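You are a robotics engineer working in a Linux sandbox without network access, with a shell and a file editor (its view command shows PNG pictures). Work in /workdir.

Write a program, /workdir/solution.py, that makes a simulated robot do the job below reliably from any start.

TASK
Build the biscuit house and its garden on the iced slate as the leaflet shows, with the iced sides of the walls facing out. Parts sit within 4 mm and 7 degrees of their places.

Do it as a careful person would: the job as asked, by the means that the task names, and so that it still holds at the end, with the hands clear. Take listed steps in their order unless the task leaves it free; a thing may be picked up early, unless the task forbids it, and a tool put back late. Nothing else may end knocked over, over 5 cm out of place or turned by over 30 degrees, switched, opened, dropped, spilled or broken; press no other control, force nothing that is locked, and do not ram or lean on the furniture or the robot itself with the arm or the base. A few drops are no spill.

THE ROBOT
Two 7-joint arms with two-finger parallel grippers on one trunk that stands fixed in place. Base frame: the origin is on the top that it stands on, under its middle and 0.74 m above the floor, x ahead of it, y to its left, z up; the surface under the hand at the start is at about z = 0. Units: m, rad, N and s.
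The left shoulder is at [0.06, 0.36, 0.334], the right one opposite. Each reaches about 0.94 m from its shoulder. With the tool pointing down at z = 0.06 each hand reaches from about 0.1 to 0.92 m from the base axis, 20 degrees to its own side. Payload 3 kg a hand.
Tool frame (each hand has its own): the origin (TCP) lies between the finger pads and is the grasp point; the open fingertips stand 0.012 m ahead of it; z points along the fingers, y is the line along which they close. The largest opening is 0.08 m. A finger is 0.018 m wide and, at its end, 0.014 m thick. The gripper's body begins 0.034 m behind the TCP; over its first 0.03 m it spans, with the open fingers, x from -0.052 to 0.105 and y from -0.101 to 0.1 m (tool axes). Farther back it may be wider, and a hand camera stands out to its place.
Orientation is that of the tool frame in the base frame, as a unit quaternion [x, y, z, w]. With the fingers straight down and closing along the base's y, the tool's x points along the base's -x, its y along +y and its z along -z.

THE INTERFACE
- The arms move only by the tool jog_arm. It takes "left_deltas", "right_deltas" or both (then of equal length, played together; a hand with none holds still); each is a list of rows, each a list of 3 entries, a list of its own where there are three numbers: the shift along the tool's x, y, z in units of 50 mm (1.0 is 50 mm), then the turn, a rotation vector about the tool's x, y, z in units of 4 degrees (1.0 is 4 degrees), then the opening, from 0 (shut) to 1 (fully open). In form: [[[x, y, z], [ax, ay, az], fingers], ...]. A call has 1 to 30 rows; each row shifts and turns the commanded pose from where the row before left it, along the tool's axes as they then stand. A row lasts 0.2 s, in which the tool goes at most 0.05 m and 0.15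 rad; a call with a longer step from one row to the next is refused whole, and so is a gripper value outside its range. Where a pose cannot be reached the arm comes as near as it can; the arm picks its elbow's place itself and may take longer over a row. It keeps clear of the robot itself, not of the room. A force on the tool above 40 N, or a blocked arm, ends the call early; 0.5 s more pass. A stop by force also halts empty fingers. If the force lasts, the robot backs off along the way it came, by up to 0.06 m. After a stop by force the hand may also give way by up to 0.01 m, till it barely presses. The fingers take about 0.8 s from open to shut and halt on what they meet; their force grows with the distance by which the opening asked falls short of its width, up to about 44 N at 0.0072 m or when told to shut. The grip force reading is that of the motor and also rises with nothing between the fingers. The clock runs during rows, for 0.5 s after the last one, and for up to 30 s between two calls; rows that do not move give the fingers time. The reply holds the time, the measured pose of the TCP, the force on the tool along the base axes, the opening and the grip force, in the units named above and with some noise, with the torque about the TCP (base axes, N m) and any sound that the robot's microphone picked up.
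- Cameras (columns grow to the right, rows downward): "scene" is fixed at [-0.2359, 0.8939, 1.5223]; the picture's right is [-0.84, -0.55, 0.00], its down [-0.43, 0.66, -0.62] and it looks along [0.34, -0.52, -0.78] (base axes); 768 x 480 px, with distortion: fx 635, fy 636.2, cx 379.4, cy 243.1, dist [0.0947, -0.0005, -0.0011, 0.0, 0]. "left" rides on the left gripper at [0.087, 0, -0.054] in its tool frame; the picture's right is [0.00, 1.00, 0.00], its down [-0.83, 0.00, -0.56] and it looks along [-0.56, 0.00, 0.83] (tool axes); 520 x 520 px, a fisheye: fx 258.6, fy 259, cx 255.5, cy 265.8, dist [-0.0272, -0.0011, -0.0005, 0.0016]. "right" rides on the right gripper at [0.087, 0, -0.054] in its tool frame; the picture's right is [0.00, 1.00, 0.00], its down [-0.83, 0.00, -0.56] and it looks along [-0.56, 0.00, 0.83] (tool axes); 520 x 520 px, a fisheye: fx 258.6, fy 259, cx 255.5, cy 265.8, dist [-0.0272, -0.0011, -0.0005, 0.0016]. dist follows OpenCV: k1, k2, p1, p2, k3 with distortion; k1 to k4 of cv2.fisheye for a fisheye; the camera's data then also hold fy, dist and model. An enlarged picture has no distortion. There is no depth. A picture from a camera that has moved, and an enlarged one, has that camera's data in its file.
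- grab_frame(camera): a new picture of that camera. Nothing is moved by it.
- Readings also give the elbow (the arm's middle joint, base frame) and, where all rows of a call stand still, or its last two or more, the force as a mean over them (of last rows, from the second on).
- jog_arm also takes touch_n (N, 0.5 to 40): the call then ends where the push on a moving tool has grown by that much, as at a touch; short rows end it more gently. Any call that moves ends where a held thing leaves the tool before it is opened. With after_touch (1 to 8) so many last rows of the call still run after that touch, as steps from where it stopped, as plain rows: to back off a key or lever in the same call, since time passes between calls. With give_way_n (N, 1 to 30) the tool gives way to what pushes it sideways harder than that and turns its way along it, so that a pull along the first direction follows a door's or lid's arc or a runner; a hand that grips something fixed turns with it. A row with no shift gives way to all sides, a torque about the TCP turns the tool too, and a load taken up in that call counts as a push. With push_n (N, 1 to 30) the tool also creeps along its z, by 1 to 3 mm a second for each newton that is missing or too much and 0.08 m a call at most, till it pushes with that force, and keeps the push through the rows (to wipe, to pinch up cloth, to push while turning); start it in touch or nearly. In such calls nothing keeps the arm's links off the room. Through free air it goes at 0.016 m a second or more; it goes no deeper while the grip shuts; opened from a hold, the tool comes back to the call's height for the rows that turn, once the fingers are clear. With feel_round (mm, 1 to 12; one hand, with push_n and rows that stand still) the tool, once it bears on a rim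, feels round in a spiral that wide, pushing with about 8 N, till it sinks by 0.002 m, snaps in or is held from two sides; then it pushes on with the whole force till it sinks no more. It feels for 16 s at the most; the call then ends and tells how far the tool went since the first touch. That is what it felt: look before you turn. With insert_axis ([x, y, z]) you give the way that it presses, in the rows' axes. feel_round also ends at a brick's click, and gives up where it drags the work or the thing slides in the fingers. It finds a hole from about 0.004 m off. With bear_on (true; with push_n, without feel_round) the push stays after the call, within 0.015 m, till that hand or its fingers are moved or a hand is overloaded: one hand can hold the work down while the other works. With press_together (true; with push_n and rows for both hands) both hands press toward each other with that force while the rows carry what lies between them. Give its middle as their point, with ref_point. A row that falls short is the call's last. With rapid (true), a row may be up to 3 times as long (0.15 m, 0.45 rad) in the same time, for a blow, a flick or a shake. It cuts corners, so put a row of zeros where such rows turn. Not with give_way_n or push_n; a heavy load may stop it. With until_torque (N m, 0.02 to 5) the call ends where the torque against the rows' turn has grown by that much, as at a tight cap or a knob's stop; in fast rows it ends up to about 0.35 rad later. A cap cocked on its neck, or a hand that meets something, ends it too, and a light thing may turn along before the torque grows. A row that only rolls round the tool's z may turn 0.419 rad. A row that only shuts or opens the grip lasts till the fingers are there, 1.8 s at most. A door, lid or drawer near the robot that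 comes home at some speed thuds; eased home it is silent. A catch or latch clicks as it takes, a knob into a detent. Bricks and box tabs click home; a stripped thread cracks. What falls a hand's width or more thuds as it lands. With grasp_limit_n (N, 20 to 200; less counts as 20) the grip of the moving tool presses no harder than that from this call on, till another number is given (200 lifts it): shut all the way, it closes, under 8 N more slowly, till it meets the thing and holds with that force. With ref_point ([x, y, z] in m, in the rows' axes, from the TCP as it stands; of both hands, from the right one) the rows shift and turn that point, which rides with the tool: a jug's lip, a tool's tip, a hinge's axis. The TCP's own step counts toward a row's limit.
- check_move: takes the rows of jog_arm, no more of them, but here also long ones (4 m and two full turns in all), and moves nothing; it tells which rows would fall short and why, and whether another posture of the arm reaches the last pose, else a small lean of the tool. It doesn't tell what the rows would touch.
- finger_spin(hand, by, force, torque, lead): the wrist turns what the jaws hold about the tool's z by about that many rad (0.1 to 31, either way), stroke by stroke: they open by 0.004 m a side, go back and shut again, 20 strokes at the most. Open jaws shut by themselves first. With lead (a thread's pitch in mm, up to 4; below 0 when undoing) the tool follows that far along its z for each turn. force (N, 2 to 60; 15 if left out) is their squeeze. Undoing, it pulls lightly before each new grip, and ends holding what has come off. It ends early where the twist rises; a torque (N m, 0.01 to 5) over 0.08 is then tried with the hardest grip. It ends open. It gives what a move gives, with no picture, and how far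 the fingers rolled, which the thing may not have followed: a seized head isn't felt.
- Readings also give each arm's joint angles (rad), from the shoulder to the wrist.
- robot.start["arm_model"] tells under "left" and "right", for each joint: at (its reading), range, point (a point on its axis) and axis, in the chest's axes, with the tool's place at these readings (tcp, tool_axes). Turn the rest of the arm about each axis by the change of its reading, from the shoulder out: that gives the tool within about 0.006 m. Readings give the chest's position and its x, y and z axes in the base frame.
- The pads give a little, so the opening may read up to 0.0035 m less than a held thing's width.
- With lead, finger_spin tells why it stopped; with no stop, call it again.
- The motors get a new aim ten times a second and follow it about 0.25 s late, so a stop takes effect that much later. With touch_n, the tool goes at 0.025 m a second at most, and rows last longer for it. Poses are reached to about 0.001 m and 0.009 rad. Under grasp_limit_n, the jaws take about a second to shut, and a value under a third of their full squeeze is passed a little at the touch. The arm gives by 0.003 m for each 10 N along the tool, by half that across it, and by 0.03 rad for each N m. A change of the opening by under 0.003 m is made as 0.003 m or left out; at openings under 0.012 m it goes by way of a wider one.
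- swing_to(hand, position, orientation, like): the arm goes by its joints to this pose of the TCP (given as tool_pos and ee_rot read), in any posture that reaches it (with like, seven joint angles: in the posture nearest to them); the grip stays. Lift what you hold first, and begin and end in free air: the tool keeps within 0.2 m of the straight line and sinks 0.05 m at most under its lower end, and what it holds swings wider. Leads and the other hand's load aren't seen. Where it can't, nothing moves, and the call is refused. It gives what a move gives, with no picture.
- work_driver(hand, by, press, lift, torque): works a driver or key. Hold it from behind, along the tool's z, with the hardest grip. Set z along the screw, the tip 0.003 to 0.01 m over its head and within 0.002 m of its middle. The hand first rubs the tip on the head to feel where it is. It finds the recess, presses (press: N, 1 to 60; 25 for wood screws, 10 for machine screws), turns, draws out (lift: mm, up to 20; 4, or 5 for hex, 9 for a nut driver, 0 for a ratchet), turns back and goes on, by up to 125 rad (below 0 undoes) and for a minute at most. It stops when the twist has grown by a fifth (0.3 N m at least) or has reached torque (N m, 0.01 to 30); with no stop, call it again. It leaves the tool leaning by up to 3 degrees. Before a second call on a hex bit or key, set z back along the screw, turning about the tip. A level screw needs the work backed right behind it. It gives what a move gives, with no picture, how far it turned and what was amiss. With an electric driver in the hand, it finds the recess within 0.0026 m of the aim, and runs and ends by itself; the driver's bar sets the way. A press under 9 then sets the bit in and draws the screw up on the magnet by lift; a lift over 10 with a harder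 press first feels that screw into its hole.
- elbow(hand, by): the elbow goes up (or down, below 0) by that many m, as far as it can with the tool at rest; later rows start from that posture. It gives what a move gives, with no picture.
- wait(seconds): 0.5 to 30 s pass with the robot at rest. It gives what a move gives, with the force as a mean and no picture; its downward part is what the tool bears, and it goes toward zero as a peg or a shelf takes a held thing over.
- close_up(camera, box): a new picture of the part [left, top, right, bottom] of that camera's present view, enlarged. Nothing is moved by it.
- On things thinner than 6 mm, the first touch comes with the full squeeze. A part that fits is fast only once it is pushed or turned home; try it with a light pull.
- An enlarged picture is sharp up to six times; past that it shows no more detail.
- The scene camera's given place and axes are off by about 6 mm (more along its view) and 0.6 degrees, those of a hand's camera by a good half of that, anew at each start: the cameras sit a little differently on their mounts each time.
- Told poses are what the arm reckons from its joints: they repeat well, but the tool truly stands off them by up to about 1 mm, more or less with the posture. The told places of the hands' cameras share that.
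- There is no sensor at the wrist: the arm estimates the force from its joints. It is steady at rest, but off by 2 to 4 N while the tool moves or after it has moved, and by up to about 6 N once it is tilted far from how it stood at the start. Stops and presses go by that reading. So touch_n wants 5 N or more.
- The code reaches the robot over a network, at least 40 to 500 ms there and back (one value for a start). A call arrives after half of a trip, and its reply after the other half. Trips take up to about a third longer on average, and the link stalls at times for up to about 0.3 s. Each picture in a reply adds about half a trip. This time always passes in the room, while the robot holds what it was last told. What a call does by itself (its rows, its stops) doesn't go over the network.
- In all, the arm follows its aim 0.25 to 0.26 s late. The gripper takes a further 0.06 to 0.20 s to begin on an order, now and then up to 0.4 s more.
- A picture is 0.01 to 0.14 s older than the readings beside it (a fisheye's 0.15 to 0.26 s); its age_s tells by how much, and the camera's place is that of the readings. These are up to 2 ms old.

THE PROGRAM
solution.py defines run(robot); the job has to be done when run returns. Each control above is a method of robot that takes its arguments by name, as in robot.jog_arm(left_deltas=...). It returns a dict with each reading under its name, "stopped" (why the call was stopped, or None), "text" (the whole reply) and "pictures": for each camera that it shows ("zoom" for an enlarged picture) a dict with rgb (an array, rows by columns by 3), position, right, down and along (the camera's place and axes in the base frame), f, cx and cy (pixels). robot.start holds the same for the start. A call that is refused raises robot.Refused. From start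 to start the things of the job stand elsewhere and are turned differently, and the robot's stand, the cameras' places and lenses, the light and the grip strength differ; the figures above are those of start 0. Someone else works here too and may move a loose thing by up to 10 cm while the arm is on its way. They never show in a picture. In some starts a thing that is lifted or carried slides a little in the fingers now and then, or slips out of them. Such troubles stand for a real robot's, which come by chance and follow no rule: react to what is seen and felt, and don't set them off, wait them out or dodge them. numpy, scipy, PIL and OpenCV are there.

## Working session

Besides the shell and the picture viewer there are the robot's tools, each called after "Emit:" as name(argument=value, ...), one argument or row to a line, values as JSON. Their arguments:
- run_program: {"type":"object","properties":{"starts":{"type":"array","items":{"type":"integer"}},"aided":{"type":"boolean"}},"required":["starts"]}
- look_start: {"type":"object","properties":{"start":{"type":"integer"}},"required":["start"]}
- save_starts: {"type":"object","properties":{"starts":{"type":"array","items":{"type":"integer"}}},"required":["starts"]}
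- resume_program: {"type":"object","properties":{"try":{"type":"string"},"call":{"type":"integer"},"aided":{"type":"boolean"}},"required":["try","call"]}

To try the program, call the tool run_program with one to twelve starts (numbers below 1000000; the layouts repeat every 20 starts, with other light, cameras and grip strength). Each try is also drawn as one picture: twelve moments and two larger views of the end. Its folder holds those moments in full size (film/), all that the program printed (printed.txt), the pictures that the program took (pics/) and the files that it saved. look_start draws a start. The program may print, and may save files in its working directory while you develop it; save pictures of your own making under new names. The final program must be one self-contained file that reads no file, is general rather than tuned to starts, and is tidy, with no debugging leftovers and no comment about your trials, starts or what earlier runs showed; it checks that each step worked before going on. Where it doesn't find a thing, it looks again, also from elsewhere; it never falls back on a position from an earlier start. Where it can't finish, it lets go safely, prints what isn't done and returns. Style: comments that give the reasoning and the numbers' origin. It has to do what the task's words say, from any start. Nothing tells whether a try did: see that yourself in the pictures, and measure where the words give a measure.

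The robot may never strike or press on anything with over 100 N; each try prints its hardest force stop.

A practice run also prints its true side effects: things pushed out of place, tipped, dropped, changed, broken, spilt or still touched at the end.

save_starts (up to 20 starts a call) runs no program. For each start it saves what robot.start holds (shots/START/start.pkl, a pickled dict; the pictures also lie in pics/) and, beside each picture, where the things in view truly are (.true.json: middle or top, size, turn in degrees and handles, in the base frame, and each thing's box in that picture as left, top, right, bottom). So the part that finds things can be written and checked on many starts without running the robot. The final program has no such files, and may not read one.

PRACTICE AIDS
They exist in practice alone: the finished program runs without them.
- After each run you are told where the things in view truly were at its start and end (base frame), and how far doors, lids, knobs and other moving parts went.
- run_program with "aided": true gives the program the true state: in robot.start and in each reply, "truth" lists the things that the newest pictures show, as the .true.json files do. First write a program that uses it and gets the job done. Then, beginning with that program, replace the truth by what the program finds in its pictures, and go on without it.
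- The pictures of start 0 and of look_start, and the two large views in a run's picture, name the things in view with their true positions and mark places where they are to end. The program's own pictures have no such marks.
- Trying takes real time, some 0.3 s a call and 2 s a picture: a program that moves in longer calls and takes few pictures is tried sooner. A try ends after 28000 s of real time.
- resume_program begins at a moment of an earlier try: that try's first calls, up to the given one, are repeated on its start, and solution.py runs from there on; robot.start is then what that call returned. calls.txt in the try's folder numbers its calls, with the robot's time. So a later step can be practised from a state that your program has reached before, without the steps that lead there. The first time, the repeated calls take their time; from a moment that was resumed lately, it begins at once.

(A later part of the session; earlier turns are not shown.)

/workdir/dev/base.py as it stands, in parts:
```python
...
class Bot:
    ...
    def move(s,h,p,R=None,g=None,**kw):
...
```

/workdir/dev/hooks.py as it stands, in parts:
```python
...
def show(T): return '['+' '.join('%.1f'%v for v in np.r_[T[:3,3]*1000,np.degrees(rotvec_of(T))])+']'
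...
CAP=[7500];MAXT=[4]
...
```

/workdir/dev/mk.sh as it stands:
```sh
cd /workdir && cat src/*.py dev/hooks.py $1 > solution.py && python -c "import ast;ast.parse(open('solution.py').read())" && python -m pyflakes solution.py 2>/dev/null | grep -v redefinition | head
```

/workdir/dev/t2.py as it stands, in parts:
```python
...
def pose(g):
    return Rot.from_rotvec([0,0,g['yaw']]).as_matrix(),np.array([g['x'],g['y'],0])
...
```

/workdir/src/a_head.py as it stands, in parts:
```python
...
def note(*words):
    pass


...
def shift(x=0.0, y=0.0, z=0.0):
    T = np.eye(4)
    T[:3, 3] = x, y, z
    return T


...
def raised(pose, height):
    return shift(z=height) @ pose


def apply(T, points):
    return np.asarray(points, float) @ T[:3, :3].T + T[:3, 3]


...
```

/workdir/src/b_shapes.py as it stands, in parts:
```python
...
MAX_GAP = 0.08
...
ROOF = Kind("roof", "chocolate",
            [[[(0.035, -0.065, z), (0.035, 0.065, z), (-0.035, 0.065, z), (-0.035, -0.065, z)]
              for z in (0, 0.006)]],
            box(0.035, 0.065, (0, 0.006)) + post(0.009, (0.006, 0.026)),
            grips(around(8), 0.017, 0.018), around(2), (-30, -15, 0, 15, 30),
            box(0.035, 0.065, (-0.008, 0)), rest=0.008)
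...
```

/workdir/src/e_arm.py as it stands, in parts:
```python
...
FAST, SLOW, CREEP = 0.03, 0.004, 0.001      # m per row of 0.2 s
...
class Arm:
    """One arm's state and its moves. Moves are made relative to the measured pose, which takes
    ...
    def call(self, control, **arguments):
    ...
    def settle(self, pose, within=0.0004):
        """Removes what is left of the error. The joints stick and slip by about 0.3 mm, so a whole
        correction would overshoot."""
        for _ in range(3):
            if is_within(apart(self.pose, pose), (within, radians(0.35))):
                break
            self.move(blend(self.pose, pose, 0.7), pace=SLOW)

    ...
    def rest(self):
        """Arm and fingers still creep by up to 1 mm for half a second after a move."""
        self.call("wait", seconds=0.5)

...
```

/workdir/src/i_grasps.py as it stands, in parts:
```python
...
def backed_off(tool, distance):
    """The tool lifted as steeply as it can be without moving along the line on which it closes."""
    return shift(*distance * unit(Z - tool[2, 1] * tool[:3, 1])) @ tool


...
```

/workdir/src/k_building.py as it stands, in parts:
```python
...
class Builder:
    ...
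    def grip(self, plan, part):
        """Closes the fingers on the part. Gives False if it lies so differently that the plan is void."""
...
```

View /workdir/runs/023_start66/film.png

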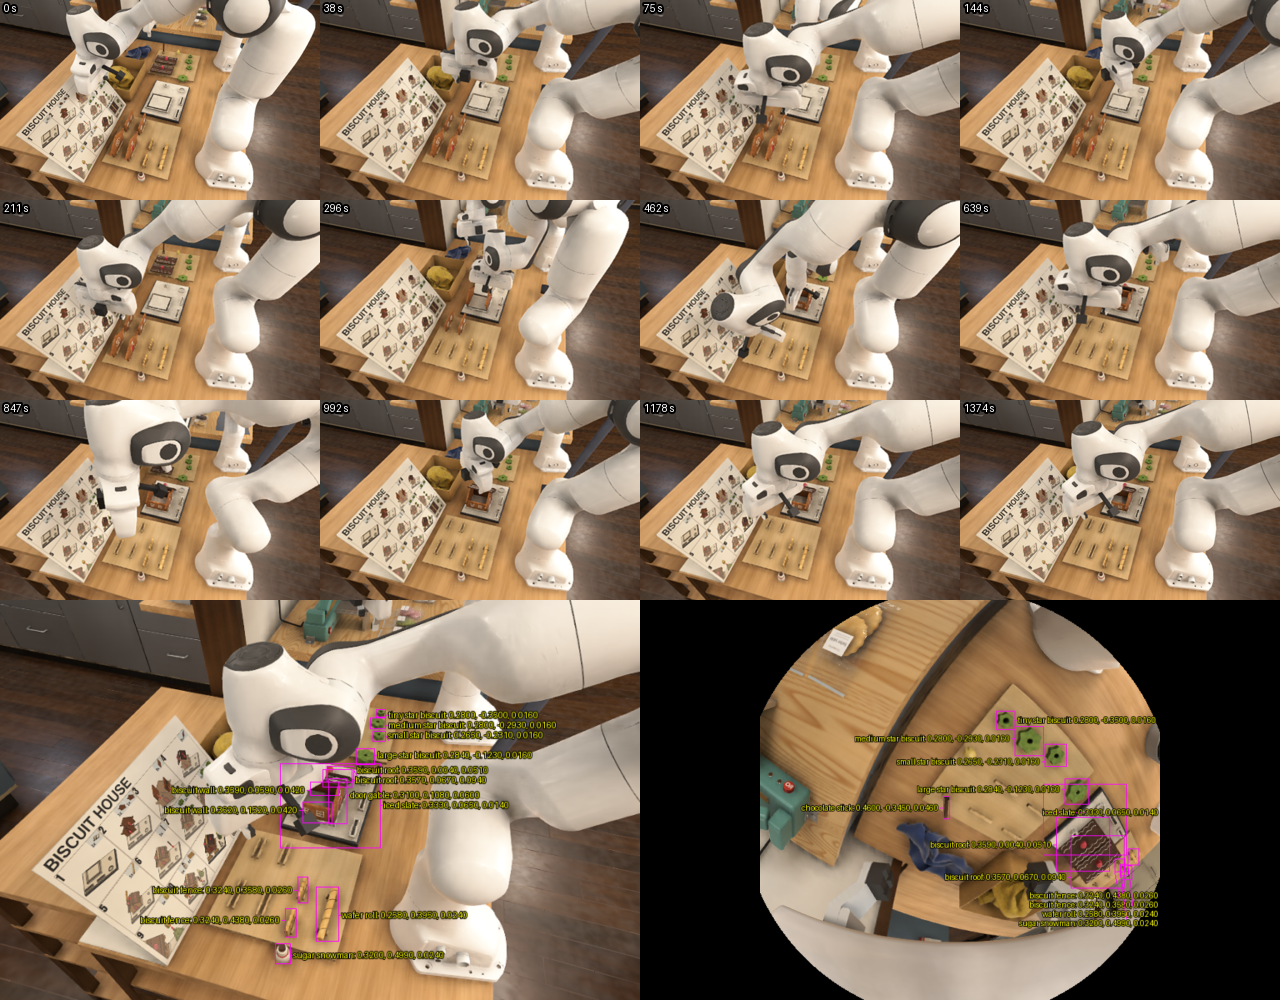

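```bash
cd /workdir; cat dev/p8.py; echo ------; cat dev/p5.py; cat src/h_paths.py; tail -30 runs/026_start*/log.txt | head -60 | cut -c1-200
```

```text
START=int(os.getcwd().split('start')[-1].split('_')[0])
CAP[0]=3000
class Done(Trouble):pass
rng=np.random.default_rng(START)
U=rng.uniform
def experiment(self,w,name,trials):
    h=self.hand;T0_=self.pose.copy();empty=0
    g=lambda r:'%.1f %.1f'%(1000*r[h+'_finger_gap'],r[h+'_finger_force'])
    def go(o,mode,dy=0):
        self.opening=o;r=[[0,0,0],[0,0,0],o/MAX_GAP]
        rows={'1':[r],'4':[r]*4,'m':[[[0,0,z],[0,0,0],o/MAX_GAP] for z in (-0.003,0.003,-0.003,0.003)]}[mode]
        return self.call('jog_arm',**{h+'_deltas':rows+([[[0,dy/0.05,0],[0,0,0],o/MAX_GAP],r] if dy else [])},grasp_limit_n=200)
    y=lambda:(inv(T0_)@self.pose)[1,3]
    for mode,off,s,d in trials:
        y0=y();d=max(d,s+2*off+1.5)
        a=go(w+(d-s)/1000,'1',-np.sign(y0+1e-9)*off/1000);b=go(w-s/1000,mode)
        note('X',name,mode,'%.1f'%(1000*(y()-y0)),'%.1f'%(1000*a[h+'_finger_gap']),'%.2f'%(1000*w-s),g(b),'%.1f'%(b['clock']-a['clock']),'%.1f'%(1000*y()),'S' if b['stopped'] else '-')
        empty=empty+1 if self.squeeze<0.4 else 0
        if empty>4:break
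    go(w+0.01,'1');self.move(backed_off(self.pose,0.06))
    raise Done()
def trials(n,lo,hi): return [(rng.choice(list('14m')),rng.choice([0,0.7,1.4]),U(lo,hi),U(3.3,14)) for i in range(n)]
_sf=Arm.set_fingers
def sf(self,opening):
    if opening==0: experiment(self,0.020,'snow',trials(110,0.5,3.5))
    _sf(self,opening)
Arm.set_fingers=sf
def ramp(n,lo,hi): return [(rng.choice(list('14')),rng.choice([0,0.6,1.2]),s,U(8,14)) for s in np.linspace(lo,hi,n)]
Arm.pinch=lambda self,w:experiment(self,w,'roll',ramp(60,3.3,7.3)) if w<0.016 else experiment(self,w,'tip',ramp(60,2.4,5.4))
def build(self):
    for kind in (TIP,ROLL):
        try:
            part=next(p for p in self.scene.parts if p.kind is kind)
            for _ in range(3):
                plan=self.plan(part,[inv(self.scene.slate)@raised(part.pose,h) for h in (0.03,0.02,0.01)])
                note('PLAN',kind.name,plan.arm.hand,show(plan.grasp))
                self.grip(plan,part)
        except Done:pass
        except Exception as e:note('FAILED',repr(e))
Builder.build=build
Builder.finish=lambda self:None
------

START=int(os.getcwd().split('start')[-1].split('_')[0])
class Done(Trouble):pass
def experiment(self,w,name,shorts,count):
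    rng=np.random.default_rng(START);h=self.hand
    def go(o,n):
        self.opening=o
        return self.call('jog_arm',**{h+'_deltas':[[[0,0,0],[0,0,0],o/MAX_GAP]]*n},grasp_limit_n=200)
    for i in range(count):
        n=[1,1,4][i%3] if name=='rigid' else 1 if START%3 else 4
        d=rng.choice([0.0035,0.005,0.008]);s=rng.uniform(*shorts)
        a=go(w-s+d,1);b=go(w-s,n);c=self.call('wait',seconds=0.5)
        e=self.call('jog_arm',**{h+'_deltas':[[[0,0,-0.002*(-1)**i],[0,0,0],self.opening/MAX_GAP]]*2})
        g=lambda r:'%.1f %.1f'%(1000*r[h+'_finger_gap'],r[h+'_finger_force'])
        note('X',name,n,'%.1f'%(1000*a[h+'_finger_gap']),'%.2f'%(1000*(w-s)),g(b),g(c),g(e),'%.2f'%(b['clock']-a['clock']))
    go(w+0.01,1);self.move(backed_off(self.pose,0.06));raise Done()
_sf=Arm.set_fingers
def sf(self,opening):
    if opening==0: experiment(self,0.0180,'rigid',(-0.0003,0.0022),45)
    _sf(self,opening)
Arm.set_fingers=sf
Arm.pinch=lambda self,w:experiment(self,w,'roll' if w<0.016 else 'tip',(0.0003,0.002) if w<0.016 else (0.0,0.0013),30)
def build(self):
    for kind in (ROOF,ROLL,TIP):
        try:
            part=next(p for p in self.scene.parts if p.kind is kind)
            plan=self.plan(part,[inv(self.scene.slate)@raised(part.pose,h) for h in (0.03,0.02,0.01)])
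            while not self.grip(plan,part):pass
        except Done:pass
        except Exception as e:note('FAILED',repr(e))
Builder.build=build
Builder.finish=lambda self:None

# ---------------------------------------------------------------- ways through the room

TRAVEL_HEIGHT = 0.24    # the finished house is 0.12 high, and a gable hangs 0.08 under the TCP
LOW_TRAVEL_HEIGHT = 0.16    # where the arm can't go straight up that far
OPTICAL_AXIS = radians(56)      # below the horizon, with the fingers straight down
# Postures of either arm that hold its hand about 0.43 high, ever farther out at its side of the bench.
PARKING = np.array([(-0.5, -0.8, 0, 2.6, 0, 1.3, 0), (-1.1, -0.3, 0, 2.1, 0, 1.3, 0), (-1.7, 0.2, 0, 1.5, 0, 1.4, 0)])
ARM_ROOM = 0.03         # between the two arms; the robot itself stops them at about 0.015


def viewpoint(arm, target, heading, pitch, distance):
    """The tool's pose that shows the target from this direction, leaning as little as it can."""
    lean = np.clip(0.0, pitch - OPTICAL_AXIS - radians(22), pitch - OPTICAL_AXIS + radians(8))
    T = tool_down(heading, lean)
    sight = math.cos(pitch) * level(heading) - math.sin(pitch) * Z
    T[:3, 3] = target - distance * sight - T[:3, :3] @ arm.eye.mount[:3, 3]
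    return T


def at_travel_height(pose):
    return raised(pose, max(0.0, TRAVEL_HEIGHT - pose[2, 3]))


def shortfall(value, wanted):
    """0 where the value is as wanted, rising to 1 where it is nil."""
    return np.clip(1 - value / wanted, 0, None) ** 2


def posture_chain(arm, poses, solids, other):
    """The best postures for straight moves through these poses, as (cost, postures), or None.
    `other` are the other arm's bodies.

    During such moves the arm keeps near its present posture, so the first one decides them all.
    """
    kinematics = arm.kinematics
    starts = kinematics.postures(poses[0])
    chain = kinematics.follow(starts[kinematics.slack(starts) > 0.07][::2], poses)
    if not len(chain):
        return None
    flat = chain.reshape(-1, 7)
    tools, spheres = kinematics.forward(flat)
    own = kinematics.self_clearance(tools, spheres) - 0.03      # the robot itself stops at about 0.025
    links = (solids.distance(spheres[:, MOVING_LINKS]) - RADII[MOVING_LINKS]).min(1) - 0.01
    room = clearance(arm, flat, other.near(poses[-1][:3, 3], 0.45), with_load=False) - ARM_ROOM
    cost = (flat ** 2 @ [0.04, 0, 0.12, 0, 0.15, 0, 0] + shortfall(kinematics.slack(flat), 0.35)
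            + 2 * shortfall(np.array([own, links, room]), 0.04).sum(0))
    cost[(own < 0) | (links < 0) | (room < 0)] = np.inf
    cost = cost.reshape(chain.shape[:2]).max(1) + 0.02 * norm(chain[:, 0] - arm.joints, axis=1)
    return (cost.min(), chain[cost.argmin()]) if np.isfinite(cost.min()) else None


def clearance(arm, joints, solids, with_load=True):
    """How far hand, load and links stay from the solids, for each posture."""
    tools, spheres = arm.kinematics.forward(joints)
    skin = np.r_[COARSE_BODY_SKIN, finger_skin(round(arm.gap, 2), 0.05)]
    if arm.load and with_load:
        skin = np.r_[skin, apply(inv(arm.grasp), arm.load.kind.skin[::3])]
    points = skin @ np.swapaxes(tools[:, :3, :3], 1, 2) + tools[:, None, :3, 3]
    return np.minimum(solids.distance(points).min(1),
                      (solids.distance(spheres[:, MOVING_LINKS]) - RADII[MOVING_LINKS]).min(1))


def route(arm, goal, solids):
    """Postures that lead to the goal on straight lines between the joint angles, or None.
    Random trees grow from both ends, mostly by way of the folded arm, until they meet; then the way
    is shortened. The hand stays low and keeps pointing down: high over its shoulder, the robot
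    would choose quite another posture than the one asked for."""
    kinematics, chance, ends = arm.kinematics, np.random.default_rng(0), np.array([arm.joints, goal])

    def margins(line):
        tools, spheres = kinematics.forward(line)
        return np.c_[clearance(arm, line, solids), kinematics.self_clearance(tools, spheres),
                     tools[:, 2, 3], -tools[:, 2, 3], -tools[:, 2, 2]]

    least = np.minimum([0.03, 0.03, TRAVEL_HEIGHT - 0.05, -0.56, 0.5],
                       margins(ends).min(0) - [0.004, 0.004, 0.05, 0.03, 0.3])

    def advance(a, b):
        """The farthest that the arm gets from a towards b, less a margin where it is blocked."""
        line = np.linspace(a, b, int(norm(b - a) / 0.1) + 3)
        blocked = (margins(line) < least).any(1)
        return line[max(0, blocked.argmax() - 2)] if blocked.any() else b

    def grow(tree, aim):
        branch = min(tree, key=lambda way: norm(way[-1] - aim))
        tree.append(branch + [advance(branch[-1], aim)])
        return tree[-1]

    trees = [[arm.joints]], [[goal]]
    for i in range(150):
        aim = ends[0] + chance.uniform(size=7) * (ends[1] - ends[0])
        aim[1:6] += chance.uniform() * (PARKING[0] - aim)[1:6]
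        aim += min(0.2 + i / 100, 0.8) * chance.normal(size=7) * [1, 0.5, 0.7, 0.5, 0.5, 0.5, 1]
        first = grow(trees[i % 2], np.clip(aim, kinematics.low + 0.2, kinematics.high - 0.2)) if i else trees[0][0]
        second = grow(trees[1 - i % 2], first[-1])
        if second[-1] is first[-1]:
            way, short = (first + second[-2::-1])[::(-1) ** i], []
            while len(way) > 1:
                way = way[next((k for k in range(len(way) - 1, 1, -1) if advance(way[0], way[k]) is way[k]), 1):]
                short.append(way[0])
            return short
    return None


def is_direct(arm, start, end):
    """Whether swing_to has no reason to leave this line in joint space: the tool must keep within
    0.2 m of the straight way and sink less than 0.05 m."""
    path = arm.kinematics.forward(np.linspace(start, end, 11))[0][:, :3, 3]
    bow = norm(path - np.linspace(path[0], path[-1], 11), axis=1).max()
    return bow < 0.12 and path[:, 2].min() > min(path[0, 2], path[-1, 2]) - 0.03


def swing_along(arm, end, retries=2):
    """Follows a line in joint space, in halves where it is not direct or the robot refuses it.
    Gives up where the arm lands in another posture, from which the line may not be free."""
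    start = arm.joints
    if is_direct(arm, start, end):
        if arm.swing(end):
            return np.abs(arm.joints - end).max() < 0.25
        retries -= 1
    return retries >= 0 and swing_along(arm, (start + end) / 2, retries) and swing_along(arm, end, retries)


class Pilot:
    """Brings the arms from one place to another, clear of the scene and of each other."""

    def __init__(self, scene):
        self.scene = scene

    def go(self, arm, goal):
        self.rise(arm)
        other = arm.other.bodies()
        for _ in range(3 if clearance(arm, goal, other)[0] > 0.7 * ARM_ROOM else 0):
            # The shoulder's housing may have to turn close by the other hand.
            before, fixed = arm.joints, self.scene.solids() + MAST
            postures = route(arm, goal, fixed + other) or route(arm, goal, fixed + other.grown(-0.012))
            if postures and all(swing_along(arm, end) for end in postures):
                return True
            if np.allclose(arm.joints, before, atol=0.02):
                break
        note("no route", arm.hand)
        return False

    def rise(self, arm):
        """Takes a low hand straight up; to the full height only if its posture allows that."""
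        top, height = at_travel_height(arm.pose), arm.pose[2, 3]
        if height < TRAVEL_HEIGHT - 0.04 and len(arm.kinematics.follow(arm.joints[None], [arm.pose, top])):
            arm.move(top)
        elif height < LOW_TRAVEL_HEIGHT - 0.01:
            arm.move(raised(arm.pose, LOW_TRAVEL_HEIGHT - height))

    def make_room(self, arm, postures, wanted):
        """Parks the other arm as far out as it takes to leave this much room round these postures."""
        other = arm.other
        rooms = [clearance(arm, postures, other.bodies(q)).min(initial=wanted) for q in [other.joints, *PARKING]]
        for room, parking in sorted(zip(rooms[1:], PARKING), key=lambda option: -option[0]):
            if room < rooms[0] + 0.005 or self.go(other, parking):
                return

    def visit(self, arm, postures):
        """Goes to the first posture, with room made for all of them. Where the way there is blocked,
        more room is made, and at last the arm starts anew from its own side."""
        self.rise(arm)
        self.make_room(arm, np.r_[postures, np.linspace(arm.joints, postures[0], 8)[2:]], 0.07)
        if self.go(arm, postures[0]):
            return True
        self.go(arm, PARKING[0])
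        self.make_room(arm, np.r_[postures, np.linspace(arm.joints, postures[0], 8)[2:]], 0.15)
        return self.go(arm, postures[0])

    def go_to_one_of(self, arm, choices, keep_clear=None):
        """Goes to the best of these (cost, pose) pairs. The other arm makes room, unless the
        room that it needs is given."""
        solids, options = self.scene.solids() + MAST, []
        for cost, pose in sorted(choices, key=lambda choice: choice[0]):
            if len(options) > 1 and options[0][0] < cost + 0.1:
                break
            other = keep_clear or arm.other.bodies(PARKING[-1])
            chain = posture_chain(arm, [pose], solids, other)
            if chain and clearance(arm, chain[1], solids + other)[0] > 0.04:
                options = sorted(options + [(cost + chain[0], chain[1])], key=lambda option: option[0])
        return any(self.go(arm, postures[0]) if keep_clear else self.visit(arm, postures)
                   for _, postures in options[:4])tail: option used in invalid context -- 3
```

```bash
cd /workdir; ls -d runs/02[2-6]*| tr '\n' ' '; grep -h " X roll" runs/024_start*/log.txt | awk '$6>13.2' | cut -d' ' -f4- | head -42 | cut -c1-60 | paste - -; echo; grep -h " X tip" runs/024_start*/log.txt | awk '$6>19.2&&$6<19.6' | cut -d' ' -f4- | head -30| paste - -; echo;  grep -h " X rigid" runs/024_start*/log.txt | awk '$8>8||$10>8' | head -12
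```

```text
runs/022_start43 runs/022_start47 runs/022_start49 runs/022_start51 runs/023_start61 runs/023_start63 runs/023_start66 runs/023_start67 runs/023_start68 runs/023_start70 runs/023_start71 runs/023_start72 runs/023_start74 runs/023_start77 runs/024_start43 runs/024_start47 runs/024_start49 runs/024_start70 runs/025_start43 runs/025_start49 runs/025_start51 runs/025_start70 runs/026_start43 runs/026_start49 runs/026_start51 runs/026_start70 roll 200 -1.7 23.8 14.38 14.9 0.0 1.4 -1.7 -	roll 200 0.0 19.7 14.72 14.9 0.0 1.4 -1.7 -
roll 200 1.4 22.7 15.08 14.9 0.0 1.4 -0.3 -	roll 200 1.6 18.9 15.12 14.9 0.1 1.1 1.3 -
roll 200 -0.8 19.7 14.76 14.9 0.1 1.2 0.5 -	roll 200 -2.0 22.7 14.42 14.9 0.0 1.3 -1.5 -
roll 200 1.7 22.7 14.96 14.9 0.0 1.4 0.2 -	roll 200 0.0 18.9 14.29 13.8 0.1 1.4 0.2 -
roll 200 -1.5 22.7 14.66 14.9 0.0 1.3 -1.3 -	roll 200 0.8 18.9 14.92 14.9 0.1 1.2 -0.5 -
roll 200 0.9 22.7 15.15 14.9 0.1 1.4 0.4 -	roll 200 -0.4 17.8 14.52 14.9 0.1 1.2 0.0 -
roll 200 0.0 17.8 14.00 13.8 0.1 1.2 0.0 -	roll 200 -0.0 18.9 13.60 13.8 0.0 1.3 0.0 -
roll 20 -0.1 21.9 13.55 13.8 0.0 1.4 -0.1 -	roll 20 0.0 17.8 13.26 13.5 1.6 1.5 -0.1 -
roll 20 0.0 16.5 13.07 11.6 4.2 1.2 -0.1 -	roll 20 0.0 20.8 12.63 13.2 1.7 1.4 -0.1 -
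roll 20 -0.3 21.3 12.75 11.9 3.8 1.4 -0.4 -	roll 20 0.0 16.7 13.11 13.2 1.7 1.2 -0.4 -
roll 20 0.0 21.3 12.79 13.0 2.0 1.4 -0.4 -	roll 20 0.0 21.1 13.25 13.5 1.8 1.4 -0.4 -
roll 20 0.0 21.6 13.57 13.8 0.7 1.4 -0.4 -	roll 20 0.0 21.6 13.39 13.8 0.1 1.4 -0.4 -
roll 20 0.0 18.6 13.54 13.8 0.2 6.0 -0.4 -	roll 20 0.0 18.6 13.28 13.8 0.1 3.0 -0.4 -
roll 20 -0.0 16.7 13.07 13.2 1.7 1.1 -0.4 -	roll 20 0.0 21.3 13.26 13.5 2.1 1.4 -0.4 -
roll 20 -0.1 21.3 13.07 11.6 4.6 1.4 -0.5 -	roll 20 0.0 16.7 13.09 13.2 2.4 1.2 -0.5 -
roll 200 1.4 21.3 13.30 13.5 0.8 1.3 0.9 -	roll 200 -1.4 18.4 13.30 13.8 1.5 1.6 -0.5 -
roll 200 1.5 17.8 13.30 11.9 4.0 1.6 1.0 -	roll 200 -2.4 18.9 13.30 13.2 1.4 1.4 -1.4 -
roll 200 1.9 19.2 13.30 13.5 1.7 1.3 0.5 -	roll 200 -0.9 18.6 13.30 13.8 0.5 1.4 -0.4 -
roll 200 1.3 18.6 13.30 12.7 0.0 2.3 0.9 -	roll 200 -1.4 17.8 13.30 12.7 0.0 1.4 -0.5 -
roll 200 1.5 20.8 13.30 12.7 0.1 1.4 1.0 -	roll 200 -1.2 20.8 13.30 12.7 0.0 1.5 -0.2 -
roll 200 1.4 18.9 13.30 12.7 0.1 1.4 1.2 -	roll 200 -2.4 18.9 13.30 12.7 0.2 1.4 -1.2 -
```

```bash
cd /workdir; cat > dev/p9.py <<'E'

START=int(os.getcwd().split('start')[-1].split('_')[0])
CAP[0]=3000
class Done(Trouble):pass
rng=np.random.default_rng(START)
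U=rng.uniform
CUR=[None,0]
def fing(self,o,limit,n=4):
    self.opening=o
    return self.call('jog_arm',**{self.hand+'_deltas':[[[0,0,0],[0,0,0],o/MAX_GAP]]*n},grasp_limit_n=limit)
def g(self): return '%.1f %.1f'%(1000*self.gap,self.squeeze)
def true(self,name):
    r=self.call('grab_frame',camera=self.hand)
    t=r['truth'];t=t.get('things',t) if isinstance(t,dict) else t
    if isinstance(t,dict): t=sum((v if isinstance(v,list) else v.get('things',[]) for v in t.values()),[])
    x=[x for x in t if x['name']==name]
    return (np.round(1000*apply(inv(self.pose),x[0]['centre']),0).tolist(),x[0].get('tilt'),x[0]['size']) if x else None
def roof(self):
    mode=CUR[1]
    for i in range(22):
        fing(self,0.028,200,1)
        if mode: fing(self,0.0176,200,1)
        a=g(self);fing(self,0,20);b=g(self);self.rest()
        note('X roof',mode,a,'|',b,'|',g(self))
    fing(self,0.03,200,1);self.move(backed_off(self.pose,0.06));note(true(self,'biscuit roof'));raise Done()
def light(self,w):
    name=CUR[0].name;T=self.pose.copy()
    for i in range(10):
        fing(self,w+U(0.008,0.011),200,1);ask=w-U(0.0004,0.0007);fing(self,ask,200);a=g(self);self.rest();b=g(self)
        if i==0:note('X first',true(self,name))
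        self.move(raised(T,0.004),pace=CREEP);c=g(self);t1=true(self,name)
        self.move(shift(0,0,0.003)@self.pose,raised(T,0.004),shift(0,0,0.003)@self.pose,raised(T,0.004),pace=FAST);t2=true(self,name)
        note('X',name,'%.2f'%(1000*ask),a,'|',b,'|',c,'|',g(self),t1 and t1[:2],t2)
        self.move(T,pace=CREEP);self.settle(T)
    fing(self,0.03,200,1);self.move(backed_off(self.pose,0.06));raise Done()
_sf=Arm.set_fingers
def sf(self,opening):
    if opening==0: roof(self)
    _sf(self,opening)
Arm.set_fingers=sf
Arm.pinch=light
def build(self):
    R=[p for p in self.scene.parts if p.kind is ROOF]
    for i,part in enumerate(R+[p for p in self.scene.parts if p.kind.is_fragile]):
        try:
            CUR[:]=part.kind,i
            for _ in range(3):
                plan=self.plan(part,next(p for p in self.places if p.kind is part.kind).way) or self.plan(part,[inv(self.scene.slate)@raised(part.pose,h) for h in (0.03,0.02,0.01)])
                note('PLAN',part.kind.name,plan.arm.hand,show(plan.grasp))
                self.grip(plan,part)
        except Done:pass
        except Exception as e:note('FAILED',repr(e))
Builder.build=build
Builder.finish=lambda self:None
E
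sh dev/mk.sh dev/p9.py; grep -h "truth" dev/p[1-4].py | head -3
```

```text
(no output)
```

Emit:
run_program(
  starts=[63,66,61,77],
  aided=true,
)

```text
start 63: the program ran to its end; ended at 545 s after 451 calls; force stops 0; side effects: house ridge broken; picture: runs/027_start63/film.png
truly, at the start (base frame, m): iced slate middle [0.344, 0.045, 0.014], turned -92.0 degrees; door gable middle [0.393, 0.395, 0.054], turned -92.0 degrees; biscuit wall middle [0.388, 0.266, 0.036], turned -92.0 degrees; biscuit roof middle [0.42, -0.165, 0.031], turned -90.0 degrees; biscuit fence middle [0.324, 0.434, 0.026], turned -92.0 degrees; round window gable middle [0.458, 0.393, 0.054], turned -92.0 degrees; biscuit wall middle [0.453, 0.264, 0.036], turned -92.0 degrees; biscuit roof middle [0.42, -0.26, 0.031], turned -90.0 degrees; biscuit fence middle [0.321, 0.354, 0.026], turned -92.0 degrees; wafer roll middle [0.256, 0.393, 0.024], turned -2.0 degrees; sugar snowman middle [0.351, 0.31, 0.034], turned -4.0 degrees; chocolate stick middle [0.46, -0.345, 0.046], turned -90.0 degrees; large star biscuit middle [0.281, -0.138, 0.016], turned -73.0 degrees; medium star biscuit middle [0.28, -0.293, 0.016], turned -90.0 degrees; small star biscuit middle [0.28, -0.232, 0.016], turned -90.0 degrees; tiny star biscuit middle [0.26, -0.351, 0.016], turned -147.0 degrees
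truly, at the end (base frame, m): iced slate middle [0.344, 0.045, 0.014], turned -92.0 degrees; door gable middle [0.392, 0.395, 0.054], turned -92.0 degrees; biscuit wall middle [0.388, 0.266, 0.036], turned -92.0 degrees; biscuit roof middle [0.42, -0.165, 0.031], turned -90.0 degrees; biscuit fence middle [0.324, 0.434, 0.026], turned -92.0 degrees; round window gable middle [0.457, 0.393, 0.054], turned -92.0 degrees; biscuit wall middle [0.453, 0.264, 0.036], turned -92.0 degrees; biscuit roof middle [0.421, -0.26, 0.031], turned -90.0 degrees; biscuit fence middle [0.321, 0.354, 0.026], turned -92.0 degrees; wafer roll middle [0.258, 0.392, 0.024], turned 0.0 degrees; sugar snowman middle [0.35, 0.31, 0.034], turned -4.0 degrees; chocolate stick middle [0.46, -0.345, 0.046], turned -90.0 degrees; large star biscuit middle [0.281, -0.138, 0.016], turned -73.0 degrees; medium star biscuit middle [0.28, -0.293, 0.016], turned -90.0 degrees; small star biscuit middle [0.28, -0.232, 0.016], turned -90.0 degrees; tiny star biscuit middle [0.26, -0.351, 0.016], turned -147.0 degrees

start 66: the program ran to its end; ended at 629 s after 380 calls; force stops 0; side effects: none; picture: runs/027_start66/film.png
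truly, at the start (base frame, m): iced slate middle [0.333, 0.065, 0.014], turned -92.0 degrees; door gable middle [0.395, 0.402, 0.054], turned -90.0 degrees; biscuit wall middle [0.395, 0.273, 0.036], turned -90.0 degrees; biscuit roof middle [0.42, -0.165, 0.031], turned -90.0 degrees; biscuit fence middle [0.325, 0.438, 0.026], turned -90.0 degrees; round window gable middle [0.46, 0.402, 0.054], turned -90.0 degrees; biscuit wall middle [0.46, 0.273, 0.036], turned -90.0 degrees; biscuit roof middle [0.42, -0.26, 0.031], turned -90.0 degrees; biscuit fence middle [0.325, 0.358, 0.026], turned -90.0 degrees; wafer roll middle [0.259, 0.395, 0.024], turned 0.0 degrees; sugar snowman middle [0.32, 0.499, 0.024], turned -10.0 degrees; chocolate stick middle [0.46, -0.345, 0.046], turned -90.0 degrees; large star biscuit middle [0.284, -0.123, 0.016], turned 92.0 degrees; medium star biscuit middle [0.28, -0.293, 0.016], turned -90.0 degrees; small star biscuit middle [0.265, -0.231, 0.016], turned 146.0 degrees; tiny star biscuit middle [0.28, -0.35, 0.016], turned -90.0 degrees
truly, at the end (base frame, m): iced slate middle [0.333, 0.065, 0.014], turned -92.0 degrees; door gable middle [0.395, 0.402, 0.054], turned -90.0 degrees; biscuit wall middle [0.395, 0.273, 0.036], turned -90.0 degrees; biscuit roof middle [0.419, -0.164, 0.031], turned -90.0 degrees; biscuit fence middle [0.325, 0.438, 0.026], turned -90.0 degrees; round window gable middle [0.46, 0.402, 0.054], turned -90.0 degrees; biscuit wall middle [0.46, 0.273, 0.036], turned -90.0 degrees; biscuit roof middle [0.419, -0.261, 0.031], turned -90.0 degrees; biscuit fence middle [0.325, 0.358, 0.026], turned -90.0 degrees; wafer roll middle [0.259, 0.395, 0.024], turned 0.0 degrees; sugar snowman middle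 [0.32, 0.499, 0.024], turned -10.0 degrees; chocolate stick middle [0.46, -0.345, 0.046], turned -90.0 degrees; large star biscuit middle [0.284, -0.123, 0.016], turned 92.0 degrees; medium star biscuit middle [0.28, -0.293, 0.016], turned -90.0 degrees; small star biscuit middle [0.265, -0.231, 0.016], turned 146.0 degrees; tiny star biscuit middle [0.28, -0.35, 0.016], turned -90.0 degrees

start 61: the program ran to its end; ended at 555 s after 449 calls; force stops 0; side effects: house tip broken; picture: runs/027_start61/film.png
truly, at the start (base frame, m): iced slate middle [0.332, -0.046, 0.014], turned -100.0 degrees; door gable middle [0.395, 0.302, 0.054], turned -90.0 degrees; biscuit wall middle [0.395, 0.173, 0.036], turned -90.0 degrees; biscuit roof middle [0.42, -0.265, 0.031], turned -90.0 degrees; biscuit fence middle [0.325, 0.338, 0.026], turned -90.0 degrees; round window gable middle [0.46, 0.302, 0.054], turned -90.0 degrees; biscuit wall middle [0.46, 0.173, 0.036], turned -90.0 degrees; biscuit roof middle [0.42, -0.36, 0.031], turned -90.0 degrees; biscuit fence middle [0.325, 0.258, 0.026], turned -90.0 degrees; wafer roll middle [0.259, 0.295, 0.024], turned 0.0 degrees; sugar snowman middle [0.16, 0.254, 0.024], turned 111.0 degrees; chocolate stick middle [0.46, -0.445, 0.046], turned -90.0 degrees; large star biscuit middle [0.395, -0.449, 0.016], turned -169.0 degrees; medium star biscuit middle [0.238, -0.528, 0.006], turned 179.0 degrees; small star biscuit middle [0.258, -0.34, 0.016], turned 176.0 degrees; tiny star biscuit middle [0.28, -0.45, 0.016], turned -90.0 degrees
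truly, at the end (base frame, m): iced slate middle [0.332, -0.046, 0.014], turned -100.0 degrees; door gable middle [0.395, 0.302, 0.054], turned -90.0 degrees; biscuit wall middle [0.395, 0.173, 0.036], turned -90.0 degrees; biscuit roof middle [0.42, -0.265, 0.031], turned -90.0 degrees; biscuit fence middle [0.325, 0.338, 0.026], turned -90.0 degrees; round window gable middle [0.46, 0.302, 0.054], turned -90.0 degrees; biscuit wall middle [0.46, 0.173, 0.036], turned -90.0 degrees; biscuit roof middle [0.42, -0.36, 0.031], turned -90.0 degrees; biscuit fence middle [0.325, 0.258, 0.026], turned -90.0 degrees; wafer roll middle [0.259, 0.296, 0.024], turned -1.0 degrees; sugar snowman middle [0.16, 0.254, 0.024], turned 111.0 degrees; large star biscuit middle [0.395, -0.449, 0.016], turned -169.0 degrees; medium star biscuit middle [0.238, -0.528, 0.006], turned 179.0 degrees; small star biscuit middle [0.258, -0.34, 0.016], turned 176.0 degrees; tiny star biscuit middle [0.28, -0.45, 0.016], turned -90.0 degrees; meringue tip middle [0.329, -0.348, 0.027], turned 171.0 degrees

start 77: the program ran to its end; ended at 553 s after 462 calls; force stops 0; side effects: none; picture: runs/027_start77/film.png
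truly, at the start (base frame, m): iced slate middle [0.281, -0.042, 0.014], turned -168.0 degrees; door gable middle [0.345, 0.302, 0.054], turned -90.0 degrees; biscuit wall middle [0.345, 0.173, 0.036], turned -90.0 degrees; biscuit roof middle [0.37, -0.265, 0.031], turned -90.0 degrees; biscuit fence middle [0.275, 0.338, 0.026], turned -90.0 degrees; round window gable middle [0.41, 0.302, 0.054], turned -90.0 degrees; biscuit wall middle [0.41, 0.173, 0.036], turned -90.0 degrees; biscuit roof middle [0.37, -0.36, 0.031], turned -90.0 degrees; biscuit fence middle [0.275, 0.258, 0.026], turned -90.0 degrees; wafer roll middle [0.209, 0.295, 0.024], turned 0.0 degrees; sugar snowman middle [0.153, 0.225, 0.024], turned 91.0 degrees; chocolate stick middle [0.41, -0.445, 0.046], turned -90.0 degrees; large star biscuit middle [0.233, -0.23, 0.016], turned -114.0 degrees; medium star biscuit middle [0.23, -0.393, 0.016], turned -90.0 degrees; small star biscuit middle [0.23, -0.332, 0.016], turned -90.0 degrees; tiny star biscuit middle [0.23, -0.45, 0.016], turned -90.0 degrees
truly, at the end (base frame, m): iced slate middle [0.281, -0.042, 0.014], turned -168.0 degrees; door gable middle [0.345, 0.302, 0.054], turned -90.0 degrees; biscuit wall middle [0.345, 0.173, 0.036], turned -90.0 degrees; biscuit roof middle [0.37, -0.265, 0.031], turned -90.0 degrees; biscuit fence middle [0.275, 0.338, 0.026], turned -90.0 degrees; round window gable middle [0.41, 0.302, 0.054], turned -90.0 degrees; biscuit wall middle [0.41, 0.173, 0.036], turned -90.0 degrees; biscuit roof middle [0.371, -0.36, 0.031], turned -90.0 degrees; biscuit fence middle [0.275, 0.258, 0.026], turned -90.0 degrees; wafer roll middle [0.209, 0.291, 0.024], turned 0.0 degrees; sugar snowman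 middle [0.153, 0.225, 0.024], turned 91.0 degrees; large star biscuit middle [0.233, -0.23, 0.016], turned -114.0 degrees; medium star biscuit middle [0.23, -0.393, 0.016], turned -90.0 degrees; small star biscuit middle [0.23, -0.332, 0.016], turned -90.0 degrees; tiny star biscuit middle [0.23, -0.45, 0.016], turned -90.0 degrees; meringue tip middle [0.272, -0.451, 0.027], turned 105.0 degrees
```

```bash
cd /workdir; for s in 63 66 61 77; do echo == $s; for m in 0 1; do grep " X roof $m" runs/027_start$s/log.txt | awk '{printf "%s/%s ",$11,int($12)}'; echo; done; grep -E "PLAN (waf|mer)|FAILED| X (waf|mer)" runs/027_start$s/log.txt | sed -E 's/ +/ /g;s/wafer |meringue //;s/\.0([],])/\1/g;s/, \[0\.0[0-9]*, 0\.[0-9]*, 0\.[0-9]*\]//' | cut -d' ' -f3- | cut -c1-110; done
```

```text
== 63
16.0/22 15.6/22 15.6/21 15.6/21 15.6/21 15.6/21 15.6/21 15.6/21 15.6/22 15.6/21 15.6/21 15.6/22 15.6/22 15.6/22 15.6/22 15.6/21 15.6/21 15.6/21 15.6/21 15.6/21 15.6/21 15.6/22 
16.4/21 16.4/21 16.4/22 16.4/21 16.4/21 16.4/22 16.4/21 16.4/21 16.4/21 16.4/21 16.4/22 16.4/21 16.4/21 16.4/22 16.4/22 16.4/21 16.4/22 16.4/20 16.4/22 16.4/21 16.4/21 16.4/22 
PLAN tip left [0.0 -0.0 14.0 176.5 35.1 -0]
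X tip 19.30 17.2 18.2 | 16.8 17.6 | 16.8 17.6 | 16.8 17.7 None None
X tip 19.45 19.9 0.1 | 19.9 0.0 | 19.9 0.2 | 19.9 0.0 None None
X tip 19.55 19.9 0.1 | 19.9 0.0 | 19.9 0.0 | 19.9 0.1 None None
X tip 19.51 19.9 0.0 | 19.9 0.1 | 19.9 0.1 | 19.9 0.0 None None
X tip 19.30 18.7 0.1 | 18.7 0.1 | 18.7 0.1 | 18.7 0.0 None None
X tip 19.45 19.9 0.1 | 19.9 0.1 | 19.9 0.1 | 19.9 0.1 None None
X tip 19.49 19.9 0.1 | 19.9 0.1 | 19.9 0.1 | 19.9 0.1 None None
X tip 19.50 19.9 0.0 | 19.9 0.2 | 19.9 0.0 | 19.9 0.0 None None
X tip 19.58 19.9 0.0 | 19.9 0.0 | 19.9 0.0 | 19.9 0.0 None None
X tip 19.49 19.9 0.1 | 19.9 0.0 | 19.9 0.0 | 19.9 0.1 None None
PLAN roll left [57.2 0.0 18.5 -0.0 -140.0 -0]
X roll 13.34 13.3 0.9 | 13.3 0.3 | 13.3 0.6 | 13.3 1.0 ([35, 0, 49], 12) ([35, 0, 48], 12)
X roll 13.45 13.7 0.9 | 13.7 0.7 | 13.7 0.4 | 13.7 0.9 ([35, 0, 48], 12) ([35, -1, 48], 11)
X roll 13.59 13.7 0.2 | 13.7 0.1 | 13.7 0.1 | 13.7 0.2 ([36, -1, 49], 12) ([35, 0, 49], 12)
X roll 13.47 13.7 0.0 | 13.7 0.2 | 13.7 0.0 | 13.7 0.0 ([34, 0, 49], 11) ([35, -1, 50], 11)
X roll 13.36 13.7 0.2 | 13.7 0.1 | 13.7 0.0 | 13.7 0.1 ([34, 0, 49], 11) ([35, -1, 50], 7)
X roll 13.45 13.7 0.1 | 13.7 0.1 | 13.7 0.1 | 13.7 0.0 ([35, 0, 50], 11) ([35, -1, 50], 11)
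X roll 13.43 13.7 0.0 | 13.7 0.1 | 13.7 0.1 | 13.7 0.1 ([34, -1, 50], 11) ([35, -1, 50], 11)
X roll 13.47 13.7 0.1 | 13.7 0.1 | 13.7 0.0 | 13.7 0.1 ([35, -1, 50], 11) ([35, -1, 51], 11)
X roll 13.32 13.7 0.1 | 13.7 0.1 | 13.7 0.1 | 13.7 0.1 ([35, -2, 50], 11) ([35, -2, 50], 11)
X roll 13.38 13.7 0.1 | 13.7 0.1 | 13.7 0.1 | 13.7 0.0 ([35, -2, 50], 11) ([35, -2, 51], 11)
== 66
15.8/21 15.8/21 15.8/20 15.8/20 15.8/20 15.8/21 15.8/21 15.8/20 15.8/21 15.8/21 15.8/20 15.8/20 15.8/20 15.8/21 15.8/21 15.8/20 15.8/20 15.8/20 15.8/21 15.8/20 15.8/21 15.8/21 
15.8/21 15.8/20 15.8/21 15.8/21 15.8/20 15.8/21 15.8/21 15.8/20 15.8/20 15.8/20 15.8/21 15.8/21 15.8/20 15.8/20 15.8/20 15.8/20 15.8/20 15.8/21 15.8/21 15.8/20 15.8/21 15.8/21 
FAILED AttributeError("'NoneType' object has no attribute 'arm'")
PLAN tip right [1.2 0.0 20.9 0.0 -160.0 0]
X tip 19.39 19.5 0.7 | 19.5 0.8 | 19.5 0.8 | 19.5 1.1 None None
X tip 19.41 19.5 0.4 | 19.5 0.0 | 19.5 0.3 | 19.5 0.1 None None
X tip 19.35 19.5 0.1 | 19.5 0.0 | 19.5 0.0 | 19.5 0.1 None None
X tip 19.47 19.5 0.1 | 19.5 0.1 | 19.5 0.1 | 19.5 0.1 None None
X tip 19.33 19.5 0.2 | 19.5 0.1 | 19.5 0.0 | 19.5 0.0 None None
X tip 19.44 19.5 0.0 | 19.5 0.1 | 19.5 0.0 | 19.5 0.0 None None
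X tip 19.38 19.5 0.1 | 19.5 0.1 | 19.5 0.1 | 19.5 0.1 None None
X tip 19.50 19.5 0.1 | 19.5 0.1 | 19.5 0.1 | 19.5 0.1 None None
X tip 19.52 19.5 0.1 | 19.5 0.1 | 19.5 0.0 | 19.5 0.1 None None
X tip 19.52 19.5 0.0 | 19.5 0.0 | 19.5 0.1 | 19.5 0.0 None None
== 61
16.8/19 16.8/19 16.8/20 16.8/20 16.8/19 16.8/19 16.8/19 16.8/20 16.8/20 16.8/20 16.8/20 16.8/20 16.8/20 16.8/20 16.8/19 16.8/21 16.8/20 16.8/19 16.8/19 16.8/20 16.8/20 16.8/20 
16.6/19 16.6/19 16.6/19 16.3/20 16.6/19 16.6/20 16.6/20 16.6/19 16.6/19 16.3/21 16.6/20 16.6/19 16.6/19 16.6/19 16.6/19 16.6/19 16.6/20 16.6/19 16.6/19 16.6/20 16.6/18 16.6/20 
PLAN roll left [-57.2 0.0 18.5 169.1 -0.0 61.6]
X roll 13.37 13.1 1.2 | 13.1 1.3 | 13.1 1.3 | 13.1 1.6 ([37, 0, 47], 11) ([37, 0, 46], 11)
X roll 13.39 13.6 0.8 | 13.6 1.3 | 13.6 1.2 | 13.6 1.0 ([37, 0, 46], 11) ([37, 1, 46], 11)
X roll 13.30 13.6 0.3 | 13.6 0.6 | 13.8 1.0 | 13.8 1.3 ([35, 0, 48], 12) ([36, -0, 48], 12)
X roll 13.32 13.8 0.2 | 13.8 0.1 | 13.8 0.0 | 13.8 0.2 ([35, 0, 48], 11) ([35, 1, 49], 11)
X roll 13.39 13.8 0.1 | 13.8 0.2 | 13.8 0.2 | 13.8 0.0 ([34, 2, 49], 11) ([35, 0, 49], 11)
X roll 13.42 13.8 0.1 | 13.8 0.1 | 13.8 0.1 | 13.8 0.1 ([35, 0, 48], 11) ([34, 1, 49], 11)
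X roll 13.40 13.8 0.0 | 13.8 0.0 | 13.8 0.2 | 13.8 0.1 ([35, 0, 49], 11) ([35, 0, 49], 11)
X roll 13.46 13.8 0.1 | 13.8 0.0 | 13.8 0.0 | 13.8 0.1 ([35, 0, 49], 11) ([36, 0, 50], 11)
X roll 13.35 13.8 0.0 | 13.8 0.1 | 13.8 0.1 | 13.8 0.1 ([35, -0, 50], 11) ([36, 0, 49], 11)
X roll 13.59 13.8 0.0 | 13.8 0.0 | 13.8 0.0 | 13.8 0.1 ([35, 0, 49], 11) ([35, 0, 50], 11)
PLAN tip right [1.2 0.0 16.4 0.0 -160.0 0]
X tip 19.31 19.6 0.1 | 19.6 0.0 | 19.6 0.0 | 19.6 0.0 None None
X tip 19.39 19.6 0.0 | 19.6 0.1 | 19.6 0.1 | 19.6 0.1 None None
X tip 19.33 19.6 0.0 | 19.6 0.1 | 19.6 0.0 | 19.6 0.1 None None
X tip 19.39 19.6 0.1 | 19.6 0.1 | 19.6 0.1 | 19.6 0.0 None None
X tip 19.56 19.6 0.1 | 19.6 0.0 | 19.6 0.0 | 19.6 0.1 None None
X tip 19.32 19.6 0.0 | 19.6 0.1 | 19.6 0.1 | 19.6 0.1 None None
X tip 19.54 19.6 0.0 | 19.6 0.2 | 19.6 0.1 | 19.6 0.1 None None
X tip 19.43 19.6 0.0 | 19.6 0.1 | 19.6 0.0 | 19.6 0.0 None None
X tip 19.57 19.6 0.1 | 19.6 0.0 | 19.6 0.1 | 19.6 0.1 None None
X tip 19.41 19.6 0.1 | 19.6 0.0 | 19.6 0.0 | 19.6 0.0 None None
== 77
16.8/17 16.8/19 16.8/19 16.4/20 16.8/19 16.8/19 16.8/19 16.8/19 16.8/18 16.8/19 16.8/19 16.8/19 16.8/19 16.8/19 16.4/19 16.8/19 16.8/19 16.8/19 16.8/19 16.8/18 16.8/20 16.8/20 
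16.4/16 16.4/17 16.4/17 16.4/17 16.4/17 16.4/17 16.4/17 16.4/16 16.4/17 16.4/17 16.4/16 16.4/17 16.4/17 16.4/17 16.4/17 16.4/17 16.4/17 16.4/17 16.4/17 16.4/16 16.4/17 16.4/17 
PLAN roll left [-57.7 0.0 18.1 163.1 -0.0 76.1]
X roll 13.43 13.6 0.5 | 13.6 0.8 | 13.6 0.8 | 13.6 0.2 ([27, -0, 53], 11) ([27, 0, 54], 11)
X roll 13.50 13.6 0.2 | 13.6 0.6 | 13.6 0.5 | 13.6 0.3 ([28, -1, 54], 12) ([27, -1, 54], 11)
X roll 13.48 14.0 0.2 | 14.0 0.0 | 14.0 0.1 | 14.0 0.1 ([26, 1, 54], 11) ([27, 1, 55], 11)
X roll 13.57 14.0 0.6 | 14.0 0.1 | 14.0 0.0 | 14.0 0.1 ([27, 2, 55], 11) ([27, -0, 55], 11)
X roll 13.36 13.3 0.9 | 13.3 0.4 | 13.6 0.9 | 13.6 1.4 ([28, -0, 54], 11) ([28, -0, 54], 11)
X roll 13.42 13.6 0.3 | 13.6 0.9 | 13.6 0.2 | 13.6 0.9 ([28, -1, 54], 12) ([28, -0, 54], 12)
X roll 13.49 13.6 0.0 | 13.6 0.1 | 13.6 0.3 | 13.6 0.4 ([28, 1, 55], 11) ([27, 1, 55], 11)
X roll 13.31 13.6 0.1 | 13.6 0.2 | 12.3 2.9 | 12.3 3.0 ([26, 0, 56], 11) ([30, 0, 53], 12)
X roll 13.55 13.6 1.8 | 13.6 0.7 | 13.6 1.6 | 13.6 1.5 ([26, -0, 49], 11) ([26, -0, 49], 11)
X roll 13.55 13.6 0.0 | 13.6 0.6 | 13.6 0.6 | 13.6 0.7 ([25, 0, 50], 12) ([24, 0, 51], 11)
PLAN tip right [1.6 -0.7 16.9 -29.3 -147.5 -7.9]
X tip 19.49 19.6 1.2 | 19.6 1.1 | 19.6 1.1 | 19.6 1.1 None None
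X tip 19.57 19.9 0.4 | 19.9 1.0 | 19.9 0.4 | 19.9 0.4 None None
X tip 19.37 19.6 2.1 | 19.6 1.9 | 19.6 2.2 | 19.6 2.0 None None
X tip 19.48 19.9 0.7 | 19.9 0.4 | 19.9 0.1 | 19.9 0.7 None None
X tip 19.46 19.9 0.8 | 19.9 0.1 | 19.9 0.0 | 19.9 0.0 None None
X tip 19.59 19.9 0.1 | 19.9 0.0 | 19.9 0.1 | 19.9 0.1 None None
X tip 19.54 19.9 0.1 | 19.9 0.0 | 19.9 0.0 | 19.9 0.1 None None
X tip 19.52 19.9 0.0 | 19.9 0.0 | 19.9 0.1 | 19.9 0.0 None None
X tip 19.47 19.9 0.0 | 19.9 0.0 | 19.9 0.0 | 19.9 0.1 None None
X tip 19.31 19.2 0.6 | 19.2 1.1 | 19.2 1.0 | 19.2 1.5 None None
```

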